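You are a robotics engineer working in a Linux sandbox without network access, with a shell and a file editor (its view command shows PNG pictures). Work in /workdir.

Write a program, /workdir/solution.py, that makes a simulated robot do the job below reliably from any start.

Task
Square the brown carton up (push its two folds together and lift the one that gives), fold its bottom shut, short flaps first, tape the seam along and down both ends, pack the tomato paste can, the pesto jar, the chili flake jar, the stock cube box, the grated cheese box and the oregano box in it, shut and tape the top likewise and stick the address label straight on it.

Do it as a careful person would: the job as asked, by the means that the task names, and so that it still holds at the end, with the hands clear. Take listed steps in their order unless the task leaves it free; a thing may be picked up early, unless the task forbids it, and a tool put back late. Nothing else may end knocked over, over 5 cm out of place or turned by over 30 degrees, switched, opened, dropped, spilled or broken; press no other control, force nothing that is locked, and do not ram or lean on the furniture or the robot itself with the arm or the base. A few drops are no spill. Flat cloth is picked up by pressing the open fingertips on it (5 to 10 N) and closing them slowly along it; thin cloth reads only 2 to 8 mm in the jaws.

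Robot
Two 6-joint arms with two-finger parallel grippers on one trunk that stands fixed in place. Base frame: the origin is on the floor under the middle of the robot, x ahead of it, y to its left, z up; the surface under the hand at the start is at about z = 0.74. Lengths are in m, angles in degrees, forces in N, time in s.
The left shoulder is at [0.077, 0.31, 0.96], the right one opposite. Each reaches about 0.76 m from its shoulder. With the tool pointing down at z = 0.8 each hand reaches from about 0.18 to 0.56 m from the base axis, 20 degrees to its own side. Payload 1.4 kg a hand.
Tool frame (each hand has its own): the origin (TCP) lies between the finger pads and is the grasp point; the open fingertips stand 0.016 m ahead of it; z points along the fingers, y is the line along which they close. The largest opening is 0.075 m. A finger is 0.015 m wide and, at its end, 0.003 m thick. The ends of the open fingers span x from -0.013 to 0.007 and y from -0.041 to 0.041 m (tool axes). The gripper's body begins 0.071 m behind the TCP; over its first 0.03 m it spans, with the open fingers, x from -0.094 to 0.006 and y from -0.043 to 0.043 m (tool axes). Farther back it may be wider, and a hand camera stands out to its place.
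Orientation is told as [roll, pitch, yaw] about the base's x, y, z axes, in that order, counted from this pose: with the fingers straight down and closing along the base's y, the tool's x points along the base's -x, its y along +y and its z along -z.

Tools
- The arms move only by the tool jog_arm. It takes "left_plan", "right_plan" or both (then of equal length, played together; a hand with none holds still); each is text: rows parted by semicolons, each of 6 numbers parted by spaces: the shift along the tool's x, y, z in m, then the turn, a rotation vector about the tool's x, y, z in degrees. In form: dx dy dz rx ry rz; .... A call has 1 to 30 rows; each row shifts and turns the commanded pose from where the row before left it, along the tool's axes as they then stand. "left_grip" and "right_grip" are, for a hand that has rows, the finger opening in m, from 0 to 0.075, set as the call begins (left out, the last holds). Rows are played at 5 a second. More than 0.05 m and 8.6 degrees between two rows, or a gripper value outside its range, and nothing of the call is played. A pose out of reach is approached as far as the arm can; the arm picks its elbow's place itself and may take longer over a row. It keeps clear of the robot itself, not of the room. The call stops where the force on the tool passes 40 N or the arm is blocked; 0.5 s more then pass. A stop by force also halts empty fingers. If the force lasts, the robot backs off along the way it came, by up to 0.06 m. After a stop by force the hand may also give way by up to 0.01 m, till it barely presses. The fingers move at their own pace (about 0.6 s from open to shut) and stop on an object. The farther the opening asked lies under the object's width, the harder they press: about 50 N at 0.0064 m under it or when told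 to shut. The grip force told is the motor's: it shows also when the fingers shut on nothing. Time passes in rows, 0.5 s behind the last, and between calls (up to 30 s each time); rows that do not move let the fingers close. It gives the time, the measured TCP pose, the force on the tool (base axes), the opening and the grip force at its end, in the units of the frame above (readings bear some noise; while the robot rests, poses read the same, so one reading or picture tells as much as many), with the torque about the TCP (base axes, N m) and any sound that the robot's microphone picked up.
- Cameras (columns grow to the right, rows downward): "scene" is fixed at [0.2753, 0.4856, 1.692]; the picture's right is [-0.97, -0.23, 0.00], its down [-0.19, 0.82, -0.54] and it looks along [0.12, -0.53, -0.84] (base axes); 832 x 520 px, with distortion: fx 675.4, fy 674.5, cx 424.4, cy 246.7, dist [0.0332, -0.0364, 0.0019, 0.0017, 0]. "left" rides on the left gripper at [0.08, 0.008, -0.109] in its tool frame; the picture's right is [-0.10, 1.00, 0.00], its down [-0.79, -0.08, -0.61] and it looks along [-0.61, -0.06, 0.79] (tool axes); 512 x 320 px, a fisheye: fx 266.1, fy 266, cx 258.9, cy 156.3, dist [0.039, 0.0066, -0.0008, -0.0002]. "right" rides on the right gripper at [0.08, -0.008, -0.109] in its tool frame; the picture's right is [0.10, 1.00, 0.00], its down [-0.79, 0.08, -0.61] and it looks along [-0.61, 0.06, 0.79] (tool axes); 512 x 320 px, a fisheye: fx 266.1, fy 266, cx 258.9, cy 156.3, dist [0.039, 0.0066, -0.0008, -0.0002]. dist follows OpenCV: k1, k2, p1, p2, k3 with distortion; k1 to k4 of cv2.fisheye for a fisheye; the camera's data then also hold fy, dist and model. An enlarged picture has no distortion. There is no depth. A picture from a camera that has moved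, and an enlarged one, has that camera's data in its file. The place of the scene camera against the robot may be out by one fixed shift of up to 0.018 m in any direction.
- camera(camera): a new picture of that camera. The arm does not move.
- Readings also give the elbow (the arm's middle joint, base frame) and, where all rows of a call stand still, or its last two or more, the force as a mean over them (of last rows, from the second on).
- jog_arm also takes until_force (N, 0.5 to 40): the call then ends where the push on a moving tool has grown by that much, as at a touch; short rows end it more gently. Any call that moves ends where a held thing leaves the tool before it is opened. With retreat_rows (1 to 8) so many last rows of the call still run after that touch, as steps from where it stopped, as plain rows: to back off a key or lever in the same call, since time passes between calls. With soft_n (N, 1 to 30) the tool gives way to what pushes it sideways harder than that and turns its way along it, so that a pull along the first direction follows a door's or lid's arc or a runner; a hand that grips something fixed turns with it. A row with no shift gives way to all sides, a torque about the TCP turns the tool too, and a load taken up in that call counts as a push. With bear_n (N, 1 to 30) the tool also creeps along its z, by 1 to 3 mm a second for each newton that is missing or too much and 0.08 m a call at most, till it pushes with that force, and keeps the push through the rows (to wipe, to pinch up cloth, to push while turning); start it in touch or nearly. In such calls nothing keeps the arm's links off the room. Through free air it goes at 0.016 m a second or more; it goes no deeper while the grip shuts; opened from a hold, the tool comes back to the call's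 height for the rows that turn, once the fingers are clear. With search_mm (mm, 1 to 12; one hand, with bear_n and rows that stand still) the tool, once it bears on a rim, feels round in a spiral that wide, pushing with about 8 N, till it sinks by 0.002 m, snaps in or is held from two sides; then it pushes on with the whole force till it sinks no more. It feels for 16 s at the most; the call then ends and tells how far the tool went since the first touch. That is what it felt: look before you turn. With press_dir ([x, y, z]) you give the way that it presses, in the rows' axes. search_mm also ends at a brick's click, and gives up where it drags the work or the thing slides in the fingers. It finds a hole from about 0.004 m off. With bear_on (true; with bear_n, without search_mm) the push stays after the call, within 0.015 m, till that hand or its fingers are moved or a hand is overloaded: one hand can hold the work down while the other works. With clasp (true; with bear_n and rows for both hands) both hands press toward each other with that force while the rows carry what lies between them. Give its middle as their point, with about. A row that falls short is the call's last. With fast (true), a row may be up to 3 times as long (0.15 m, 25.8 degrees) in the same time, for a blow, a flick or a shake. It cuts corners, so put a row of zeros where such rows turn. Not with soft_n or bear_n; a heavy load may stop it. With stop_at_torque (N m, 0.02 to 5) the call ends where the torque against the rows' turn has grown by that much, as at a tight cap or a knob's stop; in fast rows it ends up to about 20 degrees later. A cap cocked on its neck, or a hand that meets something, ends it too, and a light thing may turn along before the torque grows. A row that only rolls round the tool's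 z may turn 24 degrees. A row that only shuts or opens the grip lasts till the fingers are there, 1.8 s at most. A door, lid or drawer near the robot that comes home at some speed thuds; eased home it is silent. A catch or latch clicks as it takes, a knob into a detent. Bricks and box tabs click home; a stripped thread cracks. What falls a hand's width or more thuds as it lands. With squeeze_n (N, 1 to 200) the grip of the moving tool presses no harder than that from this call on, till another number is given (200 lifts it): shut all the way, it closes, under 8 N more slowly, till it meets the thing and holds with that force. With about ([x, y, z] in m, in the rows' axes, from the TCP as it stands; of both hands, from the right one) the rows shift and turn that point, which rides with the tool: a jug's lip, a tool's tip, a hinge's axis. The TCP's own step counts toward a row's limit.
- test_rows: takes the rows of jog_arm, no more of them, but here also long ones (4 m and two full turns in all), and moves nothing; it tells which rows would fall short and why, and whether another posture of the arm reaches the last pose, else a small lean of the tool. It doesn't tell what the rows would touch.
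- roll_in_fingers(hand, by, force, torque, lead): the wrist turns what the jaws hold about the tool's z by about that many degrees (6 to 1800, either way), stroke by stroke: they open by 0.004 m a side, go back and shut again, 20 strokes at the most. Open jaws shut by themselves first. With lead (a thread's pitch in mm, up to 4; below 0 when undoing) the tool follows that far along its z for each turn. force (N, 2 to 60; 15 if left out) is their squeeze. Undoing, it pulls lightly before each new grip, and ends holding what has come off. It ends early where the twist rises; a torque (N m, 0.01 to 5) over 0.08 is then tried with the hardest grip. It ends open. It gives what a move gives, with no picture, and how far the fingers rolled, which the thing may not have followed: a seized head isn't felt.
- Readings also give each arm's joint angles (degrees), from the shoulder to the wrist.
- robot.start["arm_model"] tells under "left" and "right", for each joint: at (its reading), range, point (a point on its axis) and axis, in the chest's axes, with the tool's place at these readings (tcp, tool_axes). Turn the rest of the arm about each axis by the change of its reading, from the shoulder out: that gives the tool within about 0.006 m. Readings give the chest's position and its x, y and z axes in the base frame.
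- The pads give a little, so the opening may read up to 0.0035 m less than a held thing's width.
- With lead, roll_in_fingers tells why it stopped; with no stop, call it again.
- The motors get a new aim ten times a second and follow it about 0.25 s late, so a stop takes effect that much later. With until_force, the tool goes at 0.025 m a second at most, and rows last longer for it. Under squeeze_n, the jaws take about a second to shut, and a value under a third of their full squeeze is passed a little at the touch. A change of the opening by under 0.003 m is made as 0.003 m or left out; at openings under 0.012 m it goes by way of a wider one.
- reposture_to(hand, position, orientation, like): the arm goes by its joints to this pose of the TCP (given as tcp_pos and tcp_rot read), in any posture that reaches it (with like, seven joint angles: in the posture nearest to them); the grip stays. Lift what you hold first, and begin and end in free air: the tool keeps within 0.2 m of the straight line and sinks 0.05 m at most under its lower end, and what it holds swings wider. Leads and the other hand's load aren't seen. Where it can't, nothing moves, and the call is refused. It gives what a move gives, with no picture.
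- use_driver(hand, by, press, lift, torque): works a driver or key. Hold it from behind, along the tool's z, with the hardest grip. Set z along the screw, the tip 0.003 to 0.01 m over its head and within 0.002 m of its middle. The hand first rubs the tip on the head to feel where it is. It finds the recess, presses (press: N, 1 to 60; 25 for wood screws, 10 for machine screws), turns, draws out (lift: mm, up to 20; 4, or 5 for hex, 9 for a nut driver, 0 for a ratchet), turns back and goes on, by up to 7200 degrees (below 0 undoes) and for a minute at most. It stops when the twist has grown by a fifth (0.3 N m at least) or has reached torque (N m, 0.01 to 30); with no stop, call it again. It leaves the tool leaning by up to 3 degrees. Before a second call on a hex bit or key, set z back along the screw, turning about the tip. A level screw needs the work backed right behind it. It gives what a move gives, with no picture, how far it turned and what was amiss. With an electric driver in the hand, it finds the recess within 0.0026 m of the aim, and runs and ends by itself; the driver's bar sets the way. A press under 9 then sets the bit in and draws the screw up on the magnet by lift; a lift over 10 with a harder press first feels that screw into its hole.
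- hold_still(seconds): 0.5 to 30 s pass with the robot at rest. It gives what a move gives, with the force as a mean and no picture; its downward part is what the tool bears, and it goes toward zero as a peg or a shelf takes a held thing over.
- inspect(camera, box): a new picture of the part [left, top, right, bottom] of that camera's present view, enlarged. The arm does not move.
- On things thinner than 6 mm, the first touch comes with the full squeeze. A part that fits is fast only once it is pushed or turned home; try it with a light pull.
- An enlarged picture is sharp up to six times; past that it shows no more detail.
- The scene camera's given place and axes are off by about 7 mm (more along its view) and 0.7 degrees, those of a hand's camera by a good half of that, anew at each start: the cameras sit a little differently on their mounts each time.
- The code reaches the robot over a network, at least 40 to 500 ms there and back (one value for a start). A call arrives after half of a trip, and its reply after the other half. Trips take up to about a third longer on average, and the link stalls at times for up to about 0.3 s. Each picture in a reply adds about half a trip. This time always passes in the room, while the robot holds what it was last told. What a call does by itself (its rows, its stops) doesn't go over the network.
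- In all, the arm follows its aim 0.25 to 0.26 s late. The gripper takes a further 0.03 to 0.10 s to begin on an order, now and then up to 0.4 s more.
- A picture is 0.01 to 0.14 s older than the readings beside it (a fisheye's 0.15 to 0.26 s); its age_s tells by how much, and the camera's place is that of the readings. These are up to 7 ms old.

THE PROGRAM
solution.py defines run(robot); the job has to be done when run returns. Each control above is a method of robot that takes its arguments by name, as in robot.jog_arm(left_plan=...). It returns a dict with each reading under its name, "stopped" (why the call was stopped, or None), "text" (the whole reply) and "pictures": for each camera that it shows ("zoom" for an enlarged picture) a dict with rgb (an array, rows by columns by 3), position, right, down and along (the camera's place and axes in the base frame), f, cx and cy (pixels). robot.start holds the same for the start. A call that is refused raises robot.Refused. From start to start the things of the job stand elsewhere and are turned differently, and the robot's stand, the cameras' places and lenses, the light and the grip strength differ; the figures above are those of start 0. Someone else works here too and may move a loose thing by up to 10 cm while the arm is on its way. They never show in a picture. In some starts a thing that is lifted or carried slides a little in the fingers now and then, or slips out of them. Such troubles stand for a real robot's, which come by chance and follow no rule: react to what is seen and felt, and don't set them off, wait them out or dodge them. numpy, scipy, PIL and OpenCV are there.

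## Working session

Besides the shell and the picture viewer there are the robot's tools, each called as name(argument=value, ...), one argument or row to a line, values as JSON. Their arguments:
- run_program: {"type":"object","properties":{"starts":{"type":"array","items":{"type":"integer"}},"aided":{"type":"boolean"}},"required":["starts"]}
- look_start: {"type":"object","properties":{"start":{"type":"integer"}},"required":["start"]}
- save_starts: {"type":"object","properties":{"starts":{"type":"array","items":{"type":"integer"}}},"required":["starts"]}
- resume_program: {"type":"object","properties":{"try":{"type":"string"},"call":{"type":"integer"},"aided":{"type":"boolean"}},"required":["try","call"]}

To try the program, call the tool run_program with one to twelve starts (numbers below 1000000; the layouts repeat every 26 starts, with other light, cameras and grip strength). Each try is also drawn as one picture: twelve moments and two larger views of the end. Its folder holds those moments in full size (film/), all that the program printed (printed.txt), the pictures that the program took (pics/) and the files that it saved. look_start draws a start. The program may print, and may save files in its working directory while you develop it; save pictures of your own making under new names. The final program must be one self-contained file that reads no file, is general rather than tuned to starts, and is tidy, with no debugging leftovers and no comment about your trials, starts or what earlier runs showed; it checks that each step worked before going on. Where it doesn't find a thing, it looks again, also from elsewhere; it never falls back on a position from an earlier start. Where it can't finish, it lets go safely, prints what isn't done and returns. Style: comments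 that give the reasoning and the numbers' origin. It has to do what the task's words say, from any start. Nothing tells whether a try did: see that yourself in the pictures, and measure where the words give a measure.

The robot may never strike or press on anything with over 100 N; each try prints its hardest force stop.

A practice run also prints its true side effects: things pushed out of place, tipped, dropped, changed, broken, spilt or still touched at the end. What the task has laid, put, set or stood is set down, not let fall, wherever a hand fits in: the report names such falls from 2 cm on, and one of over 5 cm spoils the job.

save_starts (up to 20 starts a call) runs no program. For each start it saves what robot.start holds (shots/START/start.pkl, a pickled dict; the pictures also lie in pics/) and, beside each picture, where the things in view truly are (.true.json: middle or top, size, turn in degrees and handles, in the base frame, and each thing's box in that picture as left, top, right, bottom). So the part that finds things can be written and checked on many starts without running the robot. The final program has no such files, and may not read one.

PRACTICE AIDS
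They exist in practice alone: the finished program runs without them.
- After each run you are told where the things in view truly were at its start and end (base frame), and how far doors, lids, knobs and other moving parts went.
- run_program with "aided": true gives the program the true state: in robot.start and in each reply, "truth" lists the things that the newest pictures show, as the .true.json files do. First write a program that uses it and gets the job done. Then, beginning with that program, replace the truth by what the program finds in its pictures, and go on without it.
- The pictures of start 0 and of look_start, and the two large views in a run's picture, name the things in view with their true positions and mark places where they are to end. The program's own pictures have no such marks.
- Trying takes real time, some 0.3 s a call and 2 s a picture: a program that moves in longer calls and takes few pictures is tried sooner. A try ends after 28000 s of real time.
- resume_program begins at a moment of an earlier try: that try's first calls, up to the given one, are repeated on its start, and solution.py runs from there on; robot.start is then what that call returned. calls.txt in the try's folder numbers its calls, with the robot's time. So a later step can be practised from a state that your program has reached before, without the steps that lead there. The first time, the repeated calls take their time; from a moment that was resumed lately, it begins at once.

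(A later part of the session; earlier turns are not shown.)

```bash
cd /workdir && cat src/shape.py src/job.py
```

```text
# The carton, between its creases: length, width, height, flap length, board thickness.
LENGTH, WIDTH, HEIGHT, FLAP, BOARD = 0.24, 0.17, 0.101, 0.085, 0.0035
TABLE = 0.74
WALLS = ('front', 'left', 'back', 'right')


def carton_panels(T, shear=90.0, flaps=None):
    """The twelve panels as (pose, half sizes).

    T is the middle of the squared carton: x along it to the left wall, y from the front wall to the
    back wall, z from the bottom to the top.  flaps maps (wall, -1 bottom or +1 top) to degrees folded in.
    """
    a = math.radians(shear)
    lean = WIDTH * vec(-math.cos(a), math.sin(a), 0)
    left, right = vec(LENGTH, -WIDTH, 0) / 2, vec(-LENGTH, -WIDTH, 0) / 2
    panels = []
    for wall, p, q in zip(WALLS, (right, left, left + lean, right + lean), (left, left + lean, right + lean, right)):
        span = np.linalg.norm(q - p)
        along = (q - p) / span
        inward = np.cross(Z, along)
        middle = (p + q) / 2 - inward * BOARD / 2
        half_height = HEIGHT / 2 - (BOARD if wall in ('left', 'right') else 0)
        panels.append((T @ pose(middle, np.column_stack([along, inward, Z])), vec(span / 2, BOARD / 2, half_height)))
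        for end in (-1, 1):
            b = math.radians((flaps or {}).get((wall, end), 0.0))
            out = end * Z * math.cos(b) + inward * math.sin(b)
            frame = pose(middle + end * half_height * Z + out * FLAP / 2,
                         np.column_stack([along, np.cross(out, along), out]))
            panels.append((T @ frame, vec(span / 2 - 0.003, BOARD / 2, FLAP / 2)))
    return panels


def lying(x, y, phi):
    """Pose of the carton on its front wall (middle at x, y), its bottom towards the robot."""
    return pose([x, y, TABLE + BOARD + WIDTH / 2], rot(Z, phi) @ np.column_stack([Y, Z, X]))


def ray_hits(origin, rays, boxes):
    """Distance along each ray to the first box (infinite where it meets none)."""
    nearest = np.full(len(rays), np.inf)
    for T, half in boxes:
        o = (origin - T[:3, 3]) @ T[:3, :3]
        d = rays @ T[:3, :3]
        d = np.where(np.abs(d) < 1e-9, 1e-9, d)
        t0, t1 = (-half - o) / d, (half - o) / d
        enter, leave = np.minimum(t0, t1).max(1), np.maximum(t0, t1).min(1)
        nearest = np.where((enter < leave) & (enter > 0), np.minimum(nearest, enter), nearest)
    return nearest


def outline(view, camera, boxes, spacing=0.008):
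    """Points of the boxes' outline in a view: box numbers, places in those boxes, pixels, outward normals."""
    owner, local, step = [], [], []
    for i, (_, half) in enumerate(boxes):
        for k in range(3):
            count = int(2 * half[k] / spacing)
            for s1, s2 in ((1, 1), (1, -1), (-1, 1), (-1, -1)) if count else ():
                p = np.tile(half * np.roll([0, s1, s2], k), (count, 1))
                p[:, k] = half[k] * ((np.arange(count) + 0.5) * 2 / count - 1)
                owner += [i] * count
                local.append(p)
                step.append(np.tile(np.eye(3)[k] * 1e-3, (count, 1)))
    owner, local, step = np.array(owner), np.vstack(local), np.vstack(step)
    world = placed(boxes, owner, local)
    pixels = view.project(world, camera)
    tangent = view.project(placed(boxes, owner, local + step), camera) - pixels
    keep = view.visible(pixels) & (np.linalg.norm(tangent, axis=1) > 0.1)
    owner, local, pixels, tangent = owner[keep], local[keep], pixels[keep], tangent[keep]
    normals = unit(tangent[:, ::-1] * [1, -1])

    def covered(offset):
        return np.isfinite(ray_hits(camera[:3, 3], view.rays(pixels + offset * normals, camera), boxes))

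    # Slots a few pixels wide show nothing of the background, so the outside must be clear for some way.
    ahead, behind = covered(0.15), covered(-0.15)
    keep = (ahead != behind) & ~np.where(ahead, covered(-5), covered(5))
    normals = np.where(ahead[:, None], -normals, normals)
    return owner[keep], local[keep], pixels[keep], normals[keep]


def placed(boxes, owner, local):
    frames = np.array([T for T, _ in boxes])[owner]
    return np.einsum('nij,nj->ni', frames[:, :3, :3], local) + frames[:, :3, 3]


HALF = vec(LENGTH / 2 + BOARD, WIDTH / 2 + BOARD, HEIGHT / 2 + BOARD / 2)     # of the shut carton, outside
REACH_OUT = HEIGHT / 2 + FLAP                                                 # middle to an open long flap's edge
BOTTOM, TOP = -1, 1
SET = 0.6                           # share of a fold that a crease keeps
CREASE = 1.6                        # N m that a metre of crease takes to fold
# The robot's own shelf and mast.
TRUNK = [box((0.02, 0, 0.86), (0.25, 0.76, 0.07)), box((0.0, 0, 1.3), (0.09, 0.09, 0.9))]
TABLE_TOP = box((0.6, 0, TABLE - 0.02), (0.9, 2.0, 0.04))


def standing(x, y, phi, end_up):
    """Pose of the carton with that end up: on its open top flaps, or on its taped bottom."""
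    height = REACH_OUT if end_up == BOTTOM else HALF[2]
    return pose([x, y, TABLE + height], rot(Z, phi) @ np.column_stack([Y, -end_up * X, end_up * Z]))


def heading(T):
    """Angle of the carton's length against the base's y."""
    return math.degrees(math.atan2(-T[0, 0], T[1, 0]))


class Job:
    def __init__(self, robot):
        self.bot = Bot(robot)
        self.arms = self.bot.arms
        self.carton, self.shear, self.flaps = None, FLAT, {}
        self.things = {}            # name: box of everything else that stands on the table
        self.table_edge = None

    def panels(self):
        return carton_panels(self.carton, self.shear, self.flaps)

    def around(self, *but):
        """All that the arms must keep clear of, except the carton and the things named."""
        return TRUNK + [TABLE_TOP] + [b for name, b in self.things.items() if name not in but]

    def travel(self, goals, grips=None, rest=0):
        self.bot.travel(goals, self.around() + self.panels(), grips, rest=rest)

    def park(self, *hands):
        self.travel({h: pose([0.3, 0.4 * SIDE[h], 1.06], rot(Z, 10 * SIDE[h]) @ rot(Y, -30) @ DOWN) for h in hands})

    # ---- looking round ----

    def survey(self):
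        """Calibrate the arms on the flat carton."""
        bot = self.bot
        # Till things are found, keep over all that may stand on the table and short of the instruction card.
        unknown = TRUNK + [box((0.6, 0, 0.79), (0.9, 2.0, 0.1)), box((0.82, 0, 0.95), (0.4, 1.2, 0.4))]
        place = find_flat_carton([bot.picture(camera, bot.reply) for camera in ('scene', LEFT, RIGHT)])
        middle = apply(lying(*place), (-WIDTH / 2, -WIDTH / 2, 0))
        rest = {h: pose([0.3, 0.42 * SIDE[h], 1.06], rot(Z, 10 * SIDE[h]) @ rot(Y, -30) @ DOWN) for h in HANDS}
        views = []
        bot.travel(rest, unknown, {h: OPEN for h in HANDS})
        for hand, arm in self.arms.items():
            poses = [T for T in looks_at(arm, middle, unknown, (0.27, 0.4))
                     if apart(arm.balls(T), self.arms[OTHER[hand]].balls()) > 0.05]
            for T in spread_out(hand, poses, 6):
                bot.travel({hand: T}, unknown, rest=2)
                views.append(bot.picture(hand))
            bot.travel({hand: rest[hand]}, unknown)
        self.carton = lying(*calibrate(bot, views, find_flat_carton(views)))
        return views

    # ---- squaring up ----

    def square_up(self, x, y):
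        """Push the folds together, lift the right one, and crease the walls beyond square so that they stay."""
        bot = self.bot
        start = vec(*self.carton[:2, 3], heading(self.carton))
        # The left hand pushes with the back of its shut fingers; the right one, open, takes its fold
        # between the fingers, to push with the outer one and later to press on top with the inner one.
        at = {LEFT: vec(0.001, -0.003, 0.016), RIGHT: vec(0.001, -OPEN / 2, 0.016)}
        floor, felt = {h: TABLE for h in HANDS}, {h: 0.0 for h in HANDS}

        def keys(place, angle, heights, out=0.0, force=0.0):
            Q, a = rot(Z, place[2]), math.radians(angle)
            u, middle = Q @ Y, vec(place[0], place[1], 0)
            lean = WIDTH * (Z * math.sin(a) - u * math.cos(a))
            points = {LEFT: middle + LENGTH / 2 * u, RIGHT: middle - LENGTH / 2 * u + lean - WIDTH * math.sin(math.radians(FLAT)) * Z}
            tilt = {LEFT: -20 - 0.5 * max(angle - 50, 0), RIGHT: 10}
            push = {LEFT: -u, RIGHT: unit(LENGTH * u - lean) if angle > 10 else u}
            return {h: key_at(points[h] + (SIDE[h] * out + felt[h]) * u + (floor[h] + heights[h]) * Z,
                              Q @ rot(X, tilt[h]) @ DOWN, at[h], force * push[h]) for h in HANDS}

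        def go(*moments, **options):
            bot.move({h: [m[h] for m in moments] for h in HANDS}, **options)

        def level(height):
            return {h: height for h in HANDS}

        def tip(hand):
            return apply(self.arms[hand].tool(), at[hand])

        self.travel({h: k.T for h, k in keys(start, FLAT, level(0.05), 0.009).items()}, {LEFT: 0.0, RIGHT: OPEN})
        go(keys(start, FLAT, level(0.008), 0.009))
        go(keys(start, FLAT, level(-0.005), 0.009), step=0.004)
        floor.update({h: tip(h)[2] for h in HANDS})
        print('floor', floor)
        # The right fold stands 7 to 14 mm over the table; a fingertip higher than 9 mm slips over it.
        for right, most in ((5.5, 15), (4, 19), (7, 22)):
            heights = {LEFT: 0.0005, RIGHT: right / 1000}
            # Force without contact would swing the soft wrists up and over the folds, so touch them first.
            go(keys(start, FLAT, heights, 0.009), keys(start, FLAT, heights, -0.01), step=0.004)
            for hand, key in keys(start, FLAT, heights).items():
                felt[hand] += (tip(hand) - apply(key.T, key.at)) @ key.T[:3, 1]
            go(*[keys(start, FLAT, heights, -0.008 * (1 - force / 8), force) for force in (2, 4, 6, 8)])
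            span = np.linalg.norm(tip(LEFT) - tip(RIGHT))
            print(felt, span, self.told())
            rise = [keys(start, angle, heights, 0, force) for angle, force in
                    ((7.4, 8), (7.4, most), (10, most), (14, most - 3), (19, 10), (25, 8), (30, 7))]
            for k in rise:
                go(k, step=0.005)
                print(span - np.linalg.norm(tip(LEFT) - tip(RIGHT)), self.told())
            # At 30 degrees the folds are 13.5 mm nearer each other.
            if span - np.linalg.norm(tip(LEFT) - tip(RIGHT)) > 0.007:
                break
            go(keys(start, FLAT, heights, 0, 7), keys(start, FLAT, heights), keys(start, FLAT, heights, 0.009), step=0.01)
        else:
            raise Trouble('neither fold gives')
        goal = vec(x, y, 0)
        go(*[keys(start + (goal - start) * np.clip((angle - 30) / 55, 0, 1), angle, heights, 0, 5)
             for angle in (40, 50, 60, 70, 80, 88)], step=0.015)
        print(self.told())
        self.carton, self.shear = lying(*goal), 90.0
        self.crease(9)

    def crease(self, seconds):
        """Shear the lying carton on to its creases' stop at 135 degrees and hold it there.

        Friction under the right hand's inner fingertip draws the upper wall along, so nothing has to
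        hold the carton back.  The creases take a set with time: after nine seconds they spring back to square.
        """
        bot, arm = self.bot, self.arms[RIGHT]
        Q = rot(Z, heading(self.carton))
        u, at = Q @ Y, vec(0.001, OPEN / 2 + 0.0015, 0.016)
        top = apply(arm.tool(), at) * [1, 1, 0] + (TABLE + WIDTH + 2 * BOARD) * Z

        def key(angle, force, lift=0.0):
            a = math.radians(angle)
            return key_at(top + WIDTH * ((math.sin(a) - 1) * Z - math.cos(a) * u) + lift * Z,
                          Q @ rot(X, max(0, 10 - 0.4 * (angle - 90))) @ DOWN, at, force)

        bot.move({RIGHT: [key(90, 3 * u, 0.006), key(90, 3 * u - 8 * Z)]}, step=0.005)
        left = self.arms[LEFT].goal
        bot.move({LEFT: [eased(left), eased(left, 0.012 * u + 0.02 * Z), eased(left, 0.02 * u + 0.09 * Z)]})
        self.park(LEFT)
        bot.move({RIGHT: [key(a, (3 * u - 8 * Z) * max(0, (130 - a) / 40) - 4 * Z * min(1, (a - 90) / 40))
                          for a in range(95, 141, 5)]})
        print(self.told())
        bot.wait(seconds)
        bot.move({RIGHT: [key(a, NO_FORCE, 0.004) for a in range(135, 89, -5)]})
        bot.move({RIGHT: [pose(arm.goal.T[:3, 3] + 0.03 * Z - 0.02 * u, Q @ rot(Y, -15) @ DOWN)]})
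        print(self.told())

    # ---- turning and shifting the carton between the fingertips ----

    def clasp(self, poses, spot, squeeze=5.5, follow=(0.0, 0.3, 0.6)):
        """Take the end walls at `spot` (the carton's y, z) between the fingertips and lead it through the poses."""
        keys = {}
        for hand, arm in self.arms.items():
            touches = [Touch(apply(T, (SIDE[hand] * HALF[0], *spot)), -SIDE[hand] * T[:3, 0],
                             -SIDE[hand] * squeeze * T[:3, 0], carton_panels(T, 90.0, self.flaps),
                             T[:3, :3] @ poses[0][:3, :3].T) for T in poses]
            keys[hand], merit = fingertip_keys(arm, touches, self.around(), follow, slant=(42, 90))
            print(hand, 'merit', merit, keys[hand][0].T[:3, 2], keys[hand][-1].T[:3, 2], keys[hand][0].at)
            if merit < 0:
                raise Trouble('the %s hand cannot follow the carton' % hand)
        out = {h: SIDE[h] * poses[0][:3, 0] for h in HANDS}
        self.travel({h: eased(keys[h][0], 0.016 * out[h]).T for h in HANDS}, {h: 0.0 for h in HANDS})
        # The walls lean by some millimetres, so close in till the two tips together lag behind their aims.
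        for depth in np.arange(0.0, 0.035, 0.005):
            self.bot.move({h: [eased(keys[h][0], -depth * out[h])] for h in HANDS}, step=0.005)
            felt = {h: self.arms[h].miss(keys[h][0]) @ out[h] for h in HANDS}
            if sum(felt.values()) + 2 * depth > 0.007:
                break
        else:
            raise Trouble('the fingertips met no carton')
        print('felt', felt)
        keys = {h: [Key(shifted(k.T, felt[h] * SIDE[h] * T[:3, 0]), k.force, k.at) for k, T in zip(keys[h], poses)] for h in HANDS}
        self.bot.move({h: keys[h][:1] for h in HANDS})
        for i in range(1, len(poses), self.chunk):
            self.bot.move({h: keys[h][i:i + self.chunk] for h in HANDS}, step=0.012, turn=4)
            print(self.told())
        self.carton = poses[-1]
        self.bot.move({h: [eased(keys[h][-1]), eased(keys[h][-1], 0.016 * SIDE[h] * poses[-1][:3, 0])] for h in HANDS}, step=0.008)

    def tumble(self, x, y, phi, back, up, squeeze=5.5):
        """Tip the carton a quarter turn away from the robot, so that it ends at x, y, turned to phi.

        The tips take it `back` and `up` from its middle.  As they rise, its weight turns it between
        them with its far lower edge trailing on the table; that edge swings through under the tips,
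        and as they sink again it takes the carton the rest of the way.
        """
        T = self.carton
        u = T[:3, 0]
        ahead = np.cross(u, Z)
        corners = np.array([apply(F, half * s) for F, half in self.panels() for s in itertools.product((-1, 1), repeat=3)])
        edge = T[:3, 3] * [1, 1, 0] + TABLE * Z + ahead * ((corners - T[:3, 3]) @ ahead).max()
        spot = T[:3, 3] + up * Z - back * ahead
        over = math.degrees(math.atan2((edge - spot) @ ahead, spot[2] - TABLE))
        held = apply(inv(T), spot)

        def landing(tilt):
            swung = turned(turned(T, u, 90, edge), Z, phi - heading(T), edge)
            return shifted(turned(turned(T, u, tilt, edge), Z, phi - heading(T), edge), vec(x, y, swung[2, 3]) - swung[:3, 3])

        swung = min(90.0, over + 27)
        goal = apply(landing(swung), held)
        poses = []
        for tilt in np.linspace(0, over, 9):
            share = np.clip((tilt - 5) / (over - 5), 0, 1)
            P = turned(turned(T, u, tilt, edge), Z, share * (phi - heading(T)), edge)
            poses.append(shifted(P, (spot + share * (goal - spot) - apply(P, held)) * [1, 1, 0] + 0.007 * share * Z))
        top = apply(poses[-1], held)
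        poses += [shifted(landing(swung), top - goal)] + [landing(tilt) for tilt in np.linspace(swung, 90, 1 + int((95 - swung) / 6))]
        self.clasp(poses + [shifted(poses[-1], -0.002 * Z)], held[1:], squeeze)
        self.carton = poses[-1]

    # ---- folding ----

    def flap_touch(self, wall, end, angle, reach, force=0.0, along=0.0):
        """A push on the outside of a flap folded to that angle, `reach` from its crease."""
        boxes = carton_panels(self.carton, self.shear, {**self.flaps, (wall, end): angle})
        F = boxes[3 * WALLS.index(wall) + (3 + end) // 2][0]
        push = end * F[:3, 1]
        return Touch(apply(F, (along, -end * BOARD / 2, reach - FLAP / 2)), push, force * push, boxes,
                     rot(F[:3, 0], -angle * end))

    def flap_pushes(self, wall, end, angles, aside=NO_FORCE, reach=0.066):
        """The touches that fold a flap through these angles, `aside` from its middle."""
        moments = CREASE * (LENGTH if wall in WALLS[::2] else WIDTH) * np.interp(angles - angles[0], (0, 10, 50), (0, 0.65, 1))
        touches = [self.flap_touch(wall, end, a, reach, m / reach) for a, m in zip(angles, moments)]
        for touch in touches:
            touch.point = touch.point + aside
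        return touches

    def fold(self, walls, end, angle):
        """Fold two opposite flaps in to that angle and let them take a set.

        The carton slides, tips and shears at a fraction of the force that a flap needs, so both hands
        push at once, each on the middle of its flap.
        """
        bot = self.bot
        if self.flap_touch(walls[0], end, 0, 0).push[1] > 0:
            walls = walls[::-1]
        starts = [self.flaps.get((w, end), 0.0) for w in walls]
        advance = (angle - min(starts)) * np.linspace(0, 1, 14) ** 1.25
        creases = [self.flap_touch(w, end, 0, 0).point for w in walls]
        fence = pose(np.mean(creases, 0) + 0.17 * Z, axes(Z, x=creases[1] - creases[0])), vec(0.001, 0.1, 0.15)
        keys, touches, back = {}, {}, {}
        for hand, wall, start in zip(HANDS, walls, starts):
            angles = np.minimum(start + advance, angle)
            touches[hand] = self.flap_pushes(wall, end, angles)
            keys[hand], merit = fingertip_keys(self.arms[hand], touches[hand], self.around() + [fence], (0, 0.3, 0.6), slant=(-20, 90), near=0.025)
            print(hand, 'merit', merit, keys[hand][0].T[:3, 2], keys[hand][-1].T[:3, 2])
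            if merit < 0:
                raise Trouble('the %s hand cannot follow the %s flap' % (hand, wall))
            clear = np.argmax(angles > SET * angle - 12)
            back[hand] = [eased(k) for k in keys[hand][clear:][::-1]] + [eased(keys[hand][clear], -0.016 * touches[hand][clear].push)]
        self.travel({h: eased(keys[h][0], -0.016 * touches[h][0].push).T for h in HANDS}, {h: 0.0 for h in HANDS})
        bot.steer(keys, report=lambda m: print(m, end=''))
        print(self.told())
        bot.wait(9)
        self.flaps.update({(w, end): SET * angle for w in walls})
        bot.move(back)
```

```bash
cd /workdir && cat exp/dev1.py exp/g0.py && sed -n '/^def run/,$p' runs/059_start7/solution.py && sed -n '/^def run/,$p' runs/062_start7/solution.py
```

```text
# ---------------- dev helpers ----------------
import pickle, builtins, time, copy, re
np.set_printoptions(precision=3,suppress=True,linewidth=170)
def print(*a,**k):
    with open('out.txt','a') as f: builtins.print(*a,file=f,**k)
def mm(v,k=1000): return ','.join('%d'%round(x*k) for x in v)
_call=Bot.call
def _logged(self,name,**k):
    r=_call(self,name,**k); self.n=getattr(self,'n',0)+1
    if not hasattr(self,'truth'): self.truth={t['name']:t for t in self.robot.start.get('truth',[])}
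    self.now={t['name']:t for t in r.get('truth',[])}; self.truth.update(self.now)
    for a in r:
        if 'reach' in a or 'short' in a or 'sound' in a or 'heard' in a: print('   !',self.n,a,r[a])
    return r
Bot.call=_logged
def told(self):
    T=self.bot.now; s='%d t%.0f '%(self.bot.n,self.bot.reply['t'])
    if 'brown carton' in T: c=T['brown carton']; s+=f"C{mm(c['centre'])} y{c['yaw']:g} t{c['tilt']} "
    for n,t in sorted(T.items()):
        if 'now' in t and (abs(t['now'])>0.5 or 'wall' in n): s+=''.join(w[0] for w in n.split()[2:])+'=%g '%t['now']
    for h,a in self.arms.items(): s+='| %s d=%s '%(h[0],mm(apply(a.tool(),a.goal.at)-apply(a.goal.T,a.goal.at)))
    return re.sub(r" [blr]w=[0-9.]*","",s)+' sh%.0f'%wall_now(self)
Job.told=told; Job.chunk=4
def wall_now(self):
    T=self.bot.now
    for n in ('left wall','right wall'):
        if 'brown carton '+n in T: return T['brown carton '+n]['now']
    return 180-T['brown carton back wall']['now'] if 'brown carton back wall' in T else self.shear
Job.wall_now=wall_now
def true_things(job):
    for n,t in job.bot.truth.items():
        if 'size' in t and 'centre' in t and 'carton' not in n and 'label' != n[-5:]:
            job.things[n]=box(t['centre'],t['size'],t['yaw'])
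    gx=job.things['goods board'][0][0,3]
    job.things['stand']=(pose([gx+0.24,0,TABLE],rot(Y,25))@pose([0.05,-0.1,0.15]),vec(0.05,0.4,0.2))
def true_carton(job,picture=True,quiet=False):
    if picture: job.bot.call('camera',camera='scene')
    T=job.bot.now; job.shear=wall_now(job); names=[]
    for w in WALLS:
        names.append('brown carton'+('' if w=='front' else ' %s wall'%w))
        for e,n in ((-1,'bottom'),(1,'top')):
            names.append('brown carton %s %s flap'%(w,n))
            if names[-1] in T: job.flaps[w,e]=T[names[-1]]['now']
    def res(x):
        P=carton_panels(job.carton@small_pose(x*[1,1,1,100,100,100]),job.shear,job.flaps)
        return np.concatenate([p[0][:3,3]-T[n]['centre'] for n,p in zip(names,P) if n in T]+[x*1e-3])
    s=least_squares(res,np.zeros(6)); old=job.carton; job.carton=job.carton@small_pose(s.x*[1,1,1,100,100,100])
    if not quiet: print('true carton',mm(job.carton[:3,3]),'phi %.1f'%heading(job.carton),'moved',mm(job.carton[:3,3]-old[:3,3]),rotvec(job.carton[:3,:3]@old[:3,:3].T).round(1),'res %.4f'%np.abs(s.fun).max(),job.told())
def save(job,name):
    r=job.bot.robot; rep=job.bot.reply; job.bot.robot=None; job.bot.reply={k:v for k,v in rep.items() if k!='pictures'}
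    d=dict(job.__dict__); b=dict(d.pop('bot').__dict__); d.pop('arms')
    b['arms']={h:{**a.__dict__,'goal':a.goal.__dict__} for h,a in b['arms'].items()}
    pickle.dump((d,b),open('ck_%s.pkl'%name,'wb')); job.bot.robot=r; job.bot.reply=rep; print('== saved',name,'call',job.bot.n)
def load(robot,run,name):
    d,b=pickle.load(open(f'/workdir/runs/{run}/ck_{name}.pkl','rb'))
    job=Job.__new__(Job); job.__dict__.update(d); job.bot=Bot.__new__(Bot); job.bot.__dict__.update(b); job.bot.robot=robot
    for h,a in b['arms'].items():
        A=Arm.__new__(Arm); A.__dict__.update(a); A.goal=Key(**a['goal']); job.bot.arms[h]=A
    job.arms=job.bot.arms
    return job
def zoom(job,target,size=0.15,cam='scene'):
    V=job.bot.picture(cam); c=V.project(np.asarray(target)); w=V.f[0]*size/np.linalg.norm(V.T[:3,3]-target)
    w=min(w,V.w/2-1,V.h/2/0.63-1); c=np.clip(c,[w,w*0.63],[V.w-w,V.h-w*0.63])
    return job.bot.call('inspect',camera=cam,box=[int(c[0]-w),int(c[1]-w*0.63),int(c[0]+w),int(c[1]+w*0.63)])
def spy(job,pic=False):
    keep=(job.carton,job.shear,dict(job.flaps)); true_carton(job,pic,True); P=job.panels()
    print(job.told(),'rot',mm(rotvec(job.carton[:3,:3]@keep[0][:3,:3].T),1))
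    job.carton,job.shear,job.flaps=keep
def exerted(arm,at=None):
    at=arm.goal.at if at is None else at
    J=jacobian(arm.hand,arm.q,apply(forward(arm.hand,arm.q),at))[:3]; w=vec(.1,.1,.1,1,1,1)
    tau=STIFFNESS*np.radians(arm.aim-arm.q)
    if arm.weight: tau=tau-arm.weight[0]*jacobian(arm.hand,arm.q,apply(forward(arm.hand,arm.q),arm.weight[1]))[2]
    return np.linalg.lstsq(J.T*w[:,None],tau*w,rcond=None)[0]
def why(arm,keys,touches,obstacles):
    hand=hand_balls(0.0); away=np.linalg.norm(hand[:,:3]-TIP,axis=1)
    for key,t in list(zip(keys,touches))[::max(1,len(keys)//4)]:
        b=arm.balls(key.T,0.0); sp=distances(b[len(LINKS):][:len(hand)],t.boxes)[away>0.012]/np.minimum(away[away>0.012],0.1)
        print('  q',inverse(arm.hand,key.T).round(0),'cmd margin %.0f spare %.2f'%(arm.margin(key),sp.min()),'obst',mm([clearance(b,[o]) for o in obstacles]),'links %.3f'%clearance(b[:len(LINKS)],t.boxes))
def pushing(arm):
    k=arm.goal; J=jacobian(arm.hand,arm.q,apply(forward(arm.hand,arm.q),k.at))[:3]
    return 'ff %.1f F=%s'%(np.linalg.norm(k.force),mm(exerted(arm),1))
ROLLER=vec(0.189,0.030,-0.006); RR=0.014
GUN=np.array([(x,0,-0.006,0.017) for x in np.arange(-0.095,0.02,0.015)]
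    +[(0.085+0.032*math.cos(a),-0.025+0.032*math.sin(a),-0.006+z,0.026) for a in np.radians(range(0,360,36)) for z in (-0.008,0.008)]
    +[(x,y,-0.006+z,r) for x,y,r in ((0.189,0.03,0.014),(0.165,0.02,0.014),(0.18,0.0,0.012)) for z in (-0.018,0,0.018)])
def fold_short(job,end,hold,top=141):
    bot=job.bot; keys={}
    angles=np.linspace(job.flaps.get(('left',end),0),top,12)
    for h in HANDS:
        wall='left' if (job.carton[1,0]>0)==(h==LEFT) else 'right'
        t=[job.flap_touch(wall,end,a,0.06,0,3.5 if i else 0) for i,a in enumerate(angles)]
        u=job.carton[:3,0]*np.sign(job.carton[1,0])
        wallbox=box(job.carton[:3,3]-SIDE[h]*0.3*u+0.2*Z,(1,0.58,0.8),heading(job.carton))
        keys[h],m=fingertip_keys(job.arms[h],t,job.around()+[wallbox],(0,0.3,0.6)); print(h,m,keys[h][0].T[:3,2],keys[h][-1].T[:3,2])
    job.travel({h:eased(keys[h][0],-0.02*unit(keys[h][1].force)).T for h in HANDS},{h:0 for h in HANDS})
    bot.move(keys); bot.wait(hold); bot.call('camera',camera='scene'); print(job.told())
    back=[i for i,a in enumerate(angles) if a>70][::-1]
    bot.move({h:[eased(keys[h][i]) for i in back]+[eased(keys[h][back[-1]],0.03*Z)] for h in HANDS})
    job.flaps['left',end]=job.flaps['right',end]=85
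def fold_long(job,end,gap=0.04,force=5,s0=0.03):
    bot=job.bot; u=job.carton[:3,0]*np.sign(job.carton[1,0]); ahead=np.cross(u,Z)
    far='back' if job.carton[:3,1]@ahead>0 else 'front'; near='front' if far=='back' else 'back'
    angles=[0,10,20,30,38,45,52,60,70,80,90]; lead=[0,10,20,32,45,58,72,84,90,90,90]
    def along(wall,s): return s*np.sign(job.flap_touch(wall,end,0,0.06,1).point@u-job.flap_touch(wall,end,0,0.06,0).point@u)
    t=[job.flap_touch(far,end,a,0.085-gap/2,along(far,s0+0.02),force*min(1,a/40)) for a in angles]
    best=None
    for pitch in range(25,85,5):
      for twist in (0,15,30,45):
        ks=[]
        for a,tt in zip(angles,t):
            s=max(0,1-a/60)
            R=rot(Z,-twist*s)@axes(-Z*math.cos(math.radians(pitch))-u*math.sin(math.radians(pitch)),y=ahead)
            ks.append(key_at(tt.point,R,vec(0.001,gap/2*np.sign(R[:,1]@ahead),0.016),tt.force))
        m=min(min(job.arms[LEFT].margin(k)/12 for k in ks),2)-abs(pitch-35)/100-twist/200
        if best is None or m>best[0]: best=(m,pitch,twist,ks)
    print('far',best[:3]); kl=best[3]
    tr=[job.flap_touch(near,end,a,0.055,along(near,s0-0.02),force*1.15*min(1,a/40)) for a in lead]
    kr,m=fingertip_keys(job.arms[RIGHT],tr,job.around(),(0,0.3,0.6),avoid=job.arms[LEFT].balls(kl[-1].T,gap)); print('near',m,kr[0].T[:3,2],kr[-1].T[:3,2])
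    job.travel({RIGHT:eased(kr[0],-0.015*tr[0].push).T,LEFT:eased(kl[0],-0.012*t[0].push+0.03*Z).T},{LEFT:gap,RIGHT:0})
    print('apart',mm([apart(job.arms[LEFT].balls(a.T,gap),job.arms[RIGHT].balls(b.T)) for a,b in zip(kl,kr)]))
    bot.move({LEFT:[eased(kl[0],-0.012*t[0].push)]})
    for i in range(0,11,4):
        bot.move({RIGHT:kr[i:i+4],LEFT:kl[i:i+4]}); bot.call('camera',camera='scene'); print(job.told())
    k=kl[-1]; k=Key(k.T,-14*Z,vec(0.001,0,0.016)); bot.move({LEFT:[k]})
    bot.move({RIGHT:[eased(kr[-1]),eased(kr[-1],0.04*Z-0.02*u)]}); bot.call('camera',camera='scene'); print(job.told())
    job.flaps[near,end]=job.flaps[far,end]=90
def hold_down(job,end,s=0.0,gap=0.06,force=16,pitch=35):
    bot=job.bot; u=job.carton[:3,0]*np.sign(job.carton[1,0]); ahead=np.cross(u,Z)
    top=job.carton[:3,3]+0.053*Z+s*u
    R=axes(-Z*math.cos(math.radians(pitch))-u*math.sin(math.radians(pitch)),y=ahead); at=vec(0.007,0,0.016)
    job.travel({LEFT:key_at(top+0.065*Z,R,at).T},{LEFT:gap})
    bot.move({LEFT:[key_at(top+0.04*Z,R,at),key_at(top+0.02*Z,R,at,-force*0.5*Z),key_at(top,R,at,-force*Z)]},step=0.01)
    job.flaps['front',end]=job.flaps['back',end]=90
def gun_key(job,s,h,alpha,force=NO_FORCE,side=0.0):
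    u=job.carton[:3,0]*np.sign(job.carton[1,0]); a=math.radians(alpha); ahead=np.cross(u,Z)
    R=axes(ahead,x=-(u*math.cos(a)+Z*math.sin(a)))@job.grasp[:3,:3]
    return key_at(job.carton[:3,3]+s*u+h*Z+side*ahead,R,apply(inv(job.grasp),ROLLER),force)
def take_gun(job,centre,t):
    bot=job.bot; arm=job.arms[RIGHT]; D=job.grasp=pose([0,0,0],rot(Y,-t))
    G=pose(vec(*centre)+vec(0.019,-0.049,-0.006),rot(Z,-90)@DOWN)@D
    job.things.pop('red tape gun',None)
    job.travel({RIGHT:shifted(G,-0.08*G[:3,2])},{RIGHT:0.06})
    bot.move({RIGHT:[G]},step=0.015); bot.move({RIGHT:[G]},{RIGHT:0.0},rest=5); print('gap',arm.gap,bot.reply['right_finger_force'])
    arm.load,arm.weight=np.column_stack([apply(inv(D),GUN[:,:3]),GUN[:,3]]),(4.5,apply(inv(D),vec(0.07,-0.015,-0.006)))
    bot.move({RIGHT:[shifted(G,0.03*Z),shifted(G,0.12*Z+0.04*Y)]},step=0.01); job.gun_home=G
def extra(job):
    for n,t in job.bot.now.items():
        if 'tape' in n: print('    ',{k:v for k,v in t.items() if k!='box'})
def look_from(job,hand,target,direction,dist,extra_obst=()):
    arm=job.arms[hand]; best=None; d=unit(direction); rng=np.random.default_rng(0); other=job.arms[OTHER[hand]].balls()
    for i in range(1500):
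        dd=unit(d+rng.normal(size=3)*0.3); p=target+dd*dist*rng.uniform(0.8,1.3)
        C=pose(p,axes(-dd,x=rng.normal(size=3))@rot(X,-12)); T=C@inv(arm.mount)
        m=arm.margin(T)
        if m<8: continue
        b=arm.balls(T)
        if clearance(b,job.around()+job.panels())<0.02 or apart(b,other)<0.06: continue
        if best is None or dd@d>best[0]: best=(dd@d,T)
    job.travel({hand:best[1]},rest=2)
def gunrep(job,tag=''):
    arm=job.arms[RIGHT]; u=job.carton[:3,0]*np.sign(job.carton[1,0]); ahead=np.cross(u,Z); F=exerted(arm); c=job.bot.now.get('brown carton')
    x=(arm.tool()@inv(job.grasp))[:3,0]
    print(job.bot.n,tag,'at',mm([(apply(arm.tool(),arm.goal.at)-job.carton[:3,3])@d for d in (u,ahead,Z)]),'F %.1f %.1f %.1f'%(F@u,F@ahead,F[2]),'a%.0f lean%.0f yaw%.0f'%(math.degrees(math.atan2(-x[2],-x@u)),*[math.degrees((arm.tool()@inv(job.grasp))[:3,2]@d) for d in (Z,u)]),c and mm(c['centre']),c and c['yaw'])
def roll(job,keys,normal,trim=None,gain=0.6):
    arm=job.arms[RIGHT]; trim=np.zeros(3) if trim is None else trim
    for k in keys:
        job.bot.move({RIGHT:[Key(shifted(k.T,trim),k.force,k.at)]},step=0.006); gunrep(job)
        m=arm.miss(k); trim=trim-gain*(m-normal*(m@normal)); trim*=min(1,0.035/(np.linalg.norm(trim)+1e-9))
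    return trim
def put_gun(job):
    bot=job.bot; arm=job.arms[RIGHT]; G=job.gun_home
    job.travel({RIGHT:shifted(G,0.12*Z+0.04*Y)})
    bot.move({RIGHT:[shifted(G,0.03*Z),shifted(G,0.008*Z)]},step=0.01)
    arm.weight=None; bot.move({RIGHT:[G]},step=0.004); bot.move({RIGHT:[G]},{RIGHT:0.06},rest=4); arm.load=None
    bot.move({RIGHT:[shifted(G,-0.08*G[:3,2])]}); extra(job)
    job.things['gun']=box((0.402,-0.629,0.778),(0.307,0.125,0.058),90)
def run(robot):
    job=load(robot,'058_start7','gun'); bot=job.bot; arm=job.arms[RIGHT]
    u=job.carton[:3,0]*np.sign(job.carton[1,0]); ahead=np.cross(u,Z)
    W=HALF[0]+RR; H=0.053+RR
    def rep(m): print(job.told(),pushing(arm),'at',mm([(apply(arm.tool(),arm.goal.at)-job.carton[:3,3])@d for d in (u,ahead,Z)]))
    bot.move({RIGHT:[gun_key(job,-W,0.005,100),gun_key(job,-W,0.005,100,6*u)]},step=0.005,rest=3); rep(0)
    ks=[gun_key(job,-W,h,100,5*u+3*Z) for h in (0.02,0.035,0.05)]+[gun_key(job,-W+0.004,H-0.003,100,3*u+2*Z),gun_key(job,-W+0.014,H+0.001,100,3*u+1*Z),gun_key(job,-0.11,H,100,4*u-3*Z),gun_key(job,-0.095,H,95,4*u-8*Z),gun_key(job,-0.08,H,90,4*u-10*Z)]
    bot.steer({RIGHT:ks},report=rep)
    save(job,'on')
    k=job.arms[LEFT].goal
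    bot.move({LEFT:[eased(k),eased(k,0.05*Z+0.03*u)]}); bot.call('camera',camera='scene'); rep(0)
    look_from(job,LEFT,job.carton[:3,3]+0.05*Z-0.05*u,u+0.8*Z,0.3); zoom(job,job.carton[:3,3]+0.05*Z-0.08*u,0.12,LEFT); extra(job)
    job.park(LEFT);  zoom(job,job.carton[:3,3]+0.05*Z,0.2)
    bot.steer({RIGHT:[gun_key(job,s,H,np.interp(s,(-0.08,0.11),(90,35)),4*u-10*Z) for s in np.linspace(-0.06,0.1,7)]},report=rep)
    zoom(job,job.carton[:3,3]+0.05*Z,0.2); extra(job)
    save(job,'end')
def run(robot):
    job=load(robot,'059_start7','end'); bot=job.bot; arm=job.arms[RIGHT]; L=job.arms[LEFT]
    u=job.carton[:3,0]*np.sign(job.carton[1,0]); ahead=np.cross(u,Z)
    W=HALF[0]+RR; H=0.053+RR; gunrep(job); A=15
    roll(job,[gun_key(job,0.104,H,25,2*u-7*Z),gun_key(job,0.108,H,A,2*u-4*Z)],Z)
    roll(job,[gun_key(job,s,h,A,f) for s,h,f in ((0.115,H,0*u),(0.13,H+0.002,0*u),(W+0.005,H-0.003,0*u),(W+0.008,0.045,0*Z),(W+0.006,0.04,0*Z))],0*Z)
    av=np.vstack([arm.balls(gun_key(job,W,h,A).T) for h in (0.045,0)])
    keys,m=fingertip_keys(L,[Touch(job.carton[:3,3]+0.053*Z+0.02*u,-Z,-12*Z,job.panels())],job.around(),avoid=av); k=keys[0]; print(m,k.T[:3,2])
    job.travel({LEFT:eased(k,0.02*Z).T},{LEFT:0}); bot.move({LEFT:[eased(k,-0.003*Z),k]},step=0.008); print(job.told()); save(job,'wall')
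    roll(job,[gun_key(job,W,0.04,A,-f*u) for f in (0,1,2,3,4,5,6)],u)
    roll(job,[gun_key(job,W,h,A,-6*u-1*Z) for h in np.arange(0.032,-0.03,-0.008)],u)
    zoom(job,job.carton[:3,3]+0.1*u,0.15); extra(job); 
    roll(job,[gun_key(job,W,-0.024,A,-2*u)],u)
    bot.move({LEFT:[eased(k),eased(k,0.02*Z)]}); job.park(LEFT);save(job,'down')
    roll(job,[gun_key(job,W,-0.024,a,-1*u) for a in (20,25,30,34,38,42,46,50)],u)
    roll(job,[gun_key(job,W+0.02,-0.024,50),gun_key(job,W+0.04,-0.024,50)],0*Z)
    job.travel({RIGHT:gun_key(job,-0.25,0.1,70).T})
    zoom(job,job.carton[:3,3]+0.1*u,0.2); extra(job); save(job,'cut')
```

```bash
cd /workdir && cat exp/g1.py && cat exp/f8.py exp/f9.py
```

```text
GOODS = {
    'stock cube box': ((66, 42, 30), (-70, -32, 13, 35, 18)),
    'grated cheese box': ((60, 45, 58), (-73, 30, -4, 35, 15)),
    'tomato paste can': ((53, 0, 62), (69, -42, -33, -20, 0)),
    'pesto jar': ((54, 0, 66), (46, 30, 18, -12, 0)),
    'oregano box': ((56, 36, 50), (4, -28, 3, 7, -4)),
    'chili flake jar': ((42, 0, 70), (-12, 27, -3, 6, 0))}
FLOOR = TABLE + 2 * BOARD

def half_of(name):
    return np.array(GOODS[name][0]) / 2000

def grip_on(solid, azimuth, lean, offset=0.0):
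    T, half = solid
    R = rot(Z, azimuth)
    return pose(T[:3, 3] + (half[2] - 0.005) * Z + offset * R[:, 0], R @ rot(Y, lean) @ np.diag([1.0, -1.0, -1.0]))

def yaw_of(T):
    return math.degrees(math.atan2(T[1, 0], T[0, 0]))

def slot(job, name, change=(0, 0, 0, 0)):
    carton = job.carton @ pose([-WIDTH / 2 * math.cos(math.radians(job.shear)), 0, 0])
    s, w, yaw, lean, offset = GOODS[name][1]
    Q, half = rot(Z, heading(carton) + 90), half_of(name)
    yaw = heading(carton) + 90 + yaw + change[2]
    solid = pose(vec(*carton[:2, 3], FLOOR + half[2]) + Q @ vec(s / 1000 + change[0], w / 1000 + change[1], 0), rot(Z, yaw)), half
    return solid, grip_on(solid, yaw, lean + change[3], offset / 1000)

def sides(job):
    return [p for i, p in enumerate(job.panels()) if i % 3 != 1]

def true_goods(job):
    job.bot.call('camera',camera='left'); now=job.bot.now; job.bot.call('camera',camera='scene'); job.bot.now={**now,**job.bot.now}
    for n in GOODS:
        if n not in job.bot.now or 'g' in job.bot.robot.__dict__ and n in job.things: continue
        t=job.bot.truth[n]; job.things[n]=(pose(t['centre'],rot(Z,t['yaw'])),half_of(n))
def goodsrep(job,n):
    t=job.bot.truth[n]; Q=rot(Z,heading(job.carton)+90)
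    print('   ',n,'in carton',mm((vec(*t['centre'])-job.carton[:3,3])@Q),'foot',t['foot_top_z'][0],'yaw %.0f'%wrap(t['yaw']-heading(job.carton)-90,180),'tilt',t['tilt'],'fresh',n in job.bot.now)

def width_in(solid, T):
    F, half = solid
    return 2 * half[0] if half[1] == 0 else 2 * np.abs(T[:3, 1] @ F[:3, :3]) @ half

def best_grip(job, name, grips):
    arm, solid = job.arms[LEFT], job.things[name]
    solids = job.around(name, 'goods board') + job.panels()
    def cost(T):
        return strain(arm, T) + strain(arm, shifted(T, 0.02 * Z)) + crowding(arm_balls(LEFT, T, min(OPEN, width_in(solid, T) + 0.022)), solids[:2] + solids[3:])
    T = min(grips, key=cost)
    return T, cost(T)

def pick(job, name, choose):
    bot, arm = job.bot, job.arms[LEFT]
    for attempt in range(6):
        solid = job.things[name]
        T, c = best_grip(job, name, choose(solid))
        print('pick cost %.2f az %.0f margin %.0f' % (c, yaw_of(T), arm.margin(T)))
        if c > 1.0:
            return None
        width = width_in(solid, T)
        gap = min(OPEN, width + 0.022)
        down = way_up(arm, T, gap, None, job.around() + job.panels(), 0.866 - T[2, 3])[::-1]
        job.travel({LEFT: down[0]}, {LEFT: gap})
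        before = dict(job.things); true_goods(job)
        if max(np.linalg.norm(before[n][0][:3, 3] - job.things[n][0][:3, 3]) for n in GOODS) > 0.004:
            print('moved'); continue
        bot.move({LEFT: down[1:-2]})
        bot.steer({LEFT: [Key(k) for k in down[-2:]]}, report=lambda m: print(m, end=''))
        bot.move({LEFT: [arm.goal]}, {LEFT: 0.0}, rest=5, squeeze_n=20)
        print('gap %.4f of %.4f' % (arm.gap, width), bot.reply['left_finger_force'])
        if abs(arm.gap - width) < 0.004:
            break
        bot.move({LEFT: [arm.goal]}, {LEFT: gap}, rest=4); bot.move({LEFT: down[::-1]}); true_goods(job)
    del job.things[name]
    arm.load = carried(skin(solid), inv(T))
    arm.weight = (1.0, apply(inv(T), solid[0][:3, 3]))
    bot.move({LEFT: way_up(arm, T, width, arm.load, job.around('goods board') + job.panels(), 0.09)[1:]})
    return solid, T

def put(job, name, solid, T, solids, rise):
    bot, arm = job.bot, job.arms[LEFT]
    width = width_in(solid, T)
    down = way_up(arm, T, width, arm.load, solids, rise)[::-1]
    up = way_up(arm, T, width + 0.007, None, solids + [solid], rise)
    print('down', [(round(arm.margin(k)), round(1000*clearance(arm.balls(k,width), solids))) for k in down])
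    print('up', [(round(arm.margin(k)), round(1000*clearance(arm_balls(LEFT,k,width+0.007), solids))) for k in up])
    job.travel({LEFT: down[0]})
    bot.move({LEFT: down[1:-5]})
    bot.steer({LEFT: [Key(k) for k in down[-5:]]}, report=lambda m: print(m, end=''))
    print('gap %.4f' % arm.gap)
    arm.load = arm.weight = None
    bot.move({LEFT: [arm.goal]}, {LEFT: width + 0.007}, rest=3)
    bot.move({LEFT: up[1:]})
    job.things[name] = solid

def pack(job,first=0):
    for n in list(GOODS)[first:]: t=job.bot.truth[n]; job.things[n]=(pose(t['centre'],rot(Z,t['yaw'])),half_of(n))
    arm = job.arms[LEFT]; vacated = []
    for n, name in list(enumerate(GOODS))[first:]:
        true_goods(job); true_carton(job)
        solid = job.things[name]
        later = [slot(job, other)[0] for other in list(GOODS)[n + 1:]]
        solids = TRUNK + [job.things[other] for other in list(GOODS)[:n]] + sides(job)
        def cost(x):
            there, T = slot(job, name, x)
            return (crowding(arm_balls(LEFT, T, width_in(there, T) + 0.006, carried(skin(there), inv(T))), solids)
                    + (crowding(skin(there), later) if later else 0) + strain(arm, T))
        change = least(cost, (0.004, 0.004, 5, 4))
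        there, T = slot(job, name, change)
        lean, offset = GOODS[name][1][3] + change[3], GOODS[name][1][4] / 1000
        def direct(solid): return [grip_on(solid, yaw_of(solid[0]) + a, lean, offset) for a in range(0, 360, 10 if solid[1][1] == 0 else 180)]
        def any_grip(solid): return [grip_on(solid, yaw_of(solid[0]) + a, l) for a in range(0, 360, 10 if solid[1][1] == 0 else 90) for l in range(0, 46, 5)]
        print(name, 'cost %.2f' % cost(change))
        got = pick(job, name, direct)
        if got is None:
            spot = min(vacated, key=lambda p: math.hypot(p[0] - 0.06, p[1] - 0.3))
            solid, G = pick(job, name, any_grip)
            d = (spot - solid[0][:3, 3]) * [1, 1, 0]
            put(job, name, (shifted(solid[0], d), solid[1]), shifted(G, d), job.around('goods board') + job.panels(), 0.07)
            got = pick(job, name, direct)
        vacated.append(got[0][0][:3, 3])
        put(job, name, there, T, solids, 0.2)
        true_goods(job); true_carton(job); goodsrep(job, name); print('    wanted', mm((there[0][:3,3]-job.carton[:3,3])@rot(Z,heading(job.carton)+90)))


HEEL = vec(-0.095, 0, -0.042)
def plan_top(job):
    u = job.carton[:3, 0] * np.sign(job.carton[1, 0]); ahead = np.cross(u, Z)
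    far = 'back' if job.carton[:3, 1] @ ahead > 0 else 'front'; near = 'front' if far == 'back' else 'back'
    top = job.carton[:3, 3] + (HEIGHT / 2 - BOARD / 2) * Z
    at = (vec(-0.005, 0, 0.016) + HEEL) / 2
    L, Rr = job.arms[LEFT], job.arms[RIGHT]
    def flap(w, a): return job.flap_touch(w, TOP, a, 0).boxes[3 * WALLS.index(w) + 2]
    def hold(w, lean, h, f=0.0): return key_at(top + w * ahead + h * Z, rot(Z, heading(job.carton) + 90) @ rot(X, lean) @ rot(Y, -39) @ np.diag([1.0, -1.0, -1.0]), at, -f * Z)
    sweep = [flap(far, a) for a in (0, 15, 30, 42)] + [flap(near, -8)]
    def merit(v): return min(min(clearance(Rr.balls(hold(*v, h).T, 0), sweep) / 0.015, Rr.margin(hold(*v, h, 12)) / 12) for h in (-0.012, 0.05))
    best = max(itertools.product(np.arange(-0.04, 0, 0.005), range(-24, 1, 4)), key=merit)
    def holder(h, f=0.0): return hold(*best, h, f)
    shorts = dict(job.flaps)
    job.flaps['left', TOP] = job.flaps['right', TOP] = 92
    angles = vec(0, 4, 10, 17, 25, 33, 42, 52, 62, 72, 82, 90)
    touches = job.flap_pushes(far, TOP, angles, 0.015 * u)
    for t in touches[:7]: t.avoid = np.vstack([Rr.balls(holder(h).T, 0) for h in (-0.012, 0.04)])
    touches[-1].boxes = touches[-1].boxes + [flap(near, a) for a in (30, 50, 70)]
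    touches[-1].force = -12 * Z
    lk, m1 = fingertip_keys(L, touches, job.around(), (0, 0.3, 0.6), slant=(-20, 90), near=0.025)
    job.flaps[far, TOP] = 90
    pushes = job.flap_pushes(near, TOP, 90 * np.linspace(0, 1, 10) ** 1.25, -0.015 * u)
    for t in pushes: t.avoid = L.balls(lk[-1].T, 0)
    rk, m2 = fingertip_keys(Rr, pushes, job.around(), (0, 0.3, 0.6), slant=(-20, 90), near=0.025)
    print(mm(job.carton[:2,3]), 'phi %.0f'%heading(job.carton), 'holder', best, 'merits %.2f %.2f %.2f' % (merit(best), m1, m2), lk[0].T[:3, 2], lk[-1].T[:3, 2])
    job.flaps = shorts
    return holder, lk, touches, rk, pushes, far, near

def close_top(job):
    bot = job.bot
    holder, lk, touches, rk, pushes, far, near = plan_top(job)
    job.travel({RIGHT: holder(0.11).T, LEFT: eased(lk[0], -0.016 * touches[0].push).T}, {RIGHT: 0.0, LEFT: 0.0})
    bot.move({RIGHT: [holder(0.05)]})
    bot.steer({RIGHT: [holder(0.045), holder(0.03, 3), holder(0.015, 5.5), holder(0, 7), holder(-0.009, 8), holder(-0.009, 8)]}, report=lambda m: print(m, end=''))
    spy(job, True)
    job.flaps['left', TOP] = job.flaps['right', TOP] = 92
    bot.steer({LEFT: lk[:7]}, report=lambda m: print(m, end='')); spy(job, True)
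    job.flaps[far, TOP] = 42
    bot.move({RIGHT: [holder(0.0, 5), holder(0.02), holder(0.11)]}); spy(job, True)
    job.travel({RIGHT: eased(rk[0], -0.016 * pushes[0].push).T})
    bot.steer({LEFT: lk[6:]}, report=lambda m: print(m, end='')); spy(job, True)
    job.flaps[far, TOP] = 90
    bot.steer({RIGHT: rk}, report=lambda m: print(m, end=''))
    spy(job, True); bot.wait(8)
    bot.move({LEFT: [eased(k) for k in lk[:5:-1]] + [eased(lk[6], -0.016 * touches[6].push)], RIGHT: [eased(k) for k in rk[:4:-1]] + [eased(rk[5], -0.016 * pushes[5].push)]})
    job.flaps[far, TOP] = job.flaps[near, TOP] = 54
def run(robot):
    job=load(robot,'067_start7','prepack'); bot=job.bot; job.chunk=4
    pack(job); job.park(LEFT)
    for n in GOODS: job.things.pop(n)
    T=job.carton
    job.clasp([blend(T,standing(0.42,-0.11,27,TOP),s) for s in np.linspace(0,1,6)],(0,0.0),12)
    job.park(LEFT,RIGHT); true_carton(job); save(job,'full')
    job.fold(('left','right'),TOP,107)
    job.park(LEFT,RIGHT); true_carton(job); save(job,'short')
    close_top(job)
    job.park(LEFT,RIGHT); true_carton(job); save(job,'long')
def run(robot):
    job=load(robot,'072_start7','short'); bot=job.bot; job.chunk=4
    close_top(job)
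    job.park(LEFT,RIGHT); true_carton(job); save(job,'long')
```

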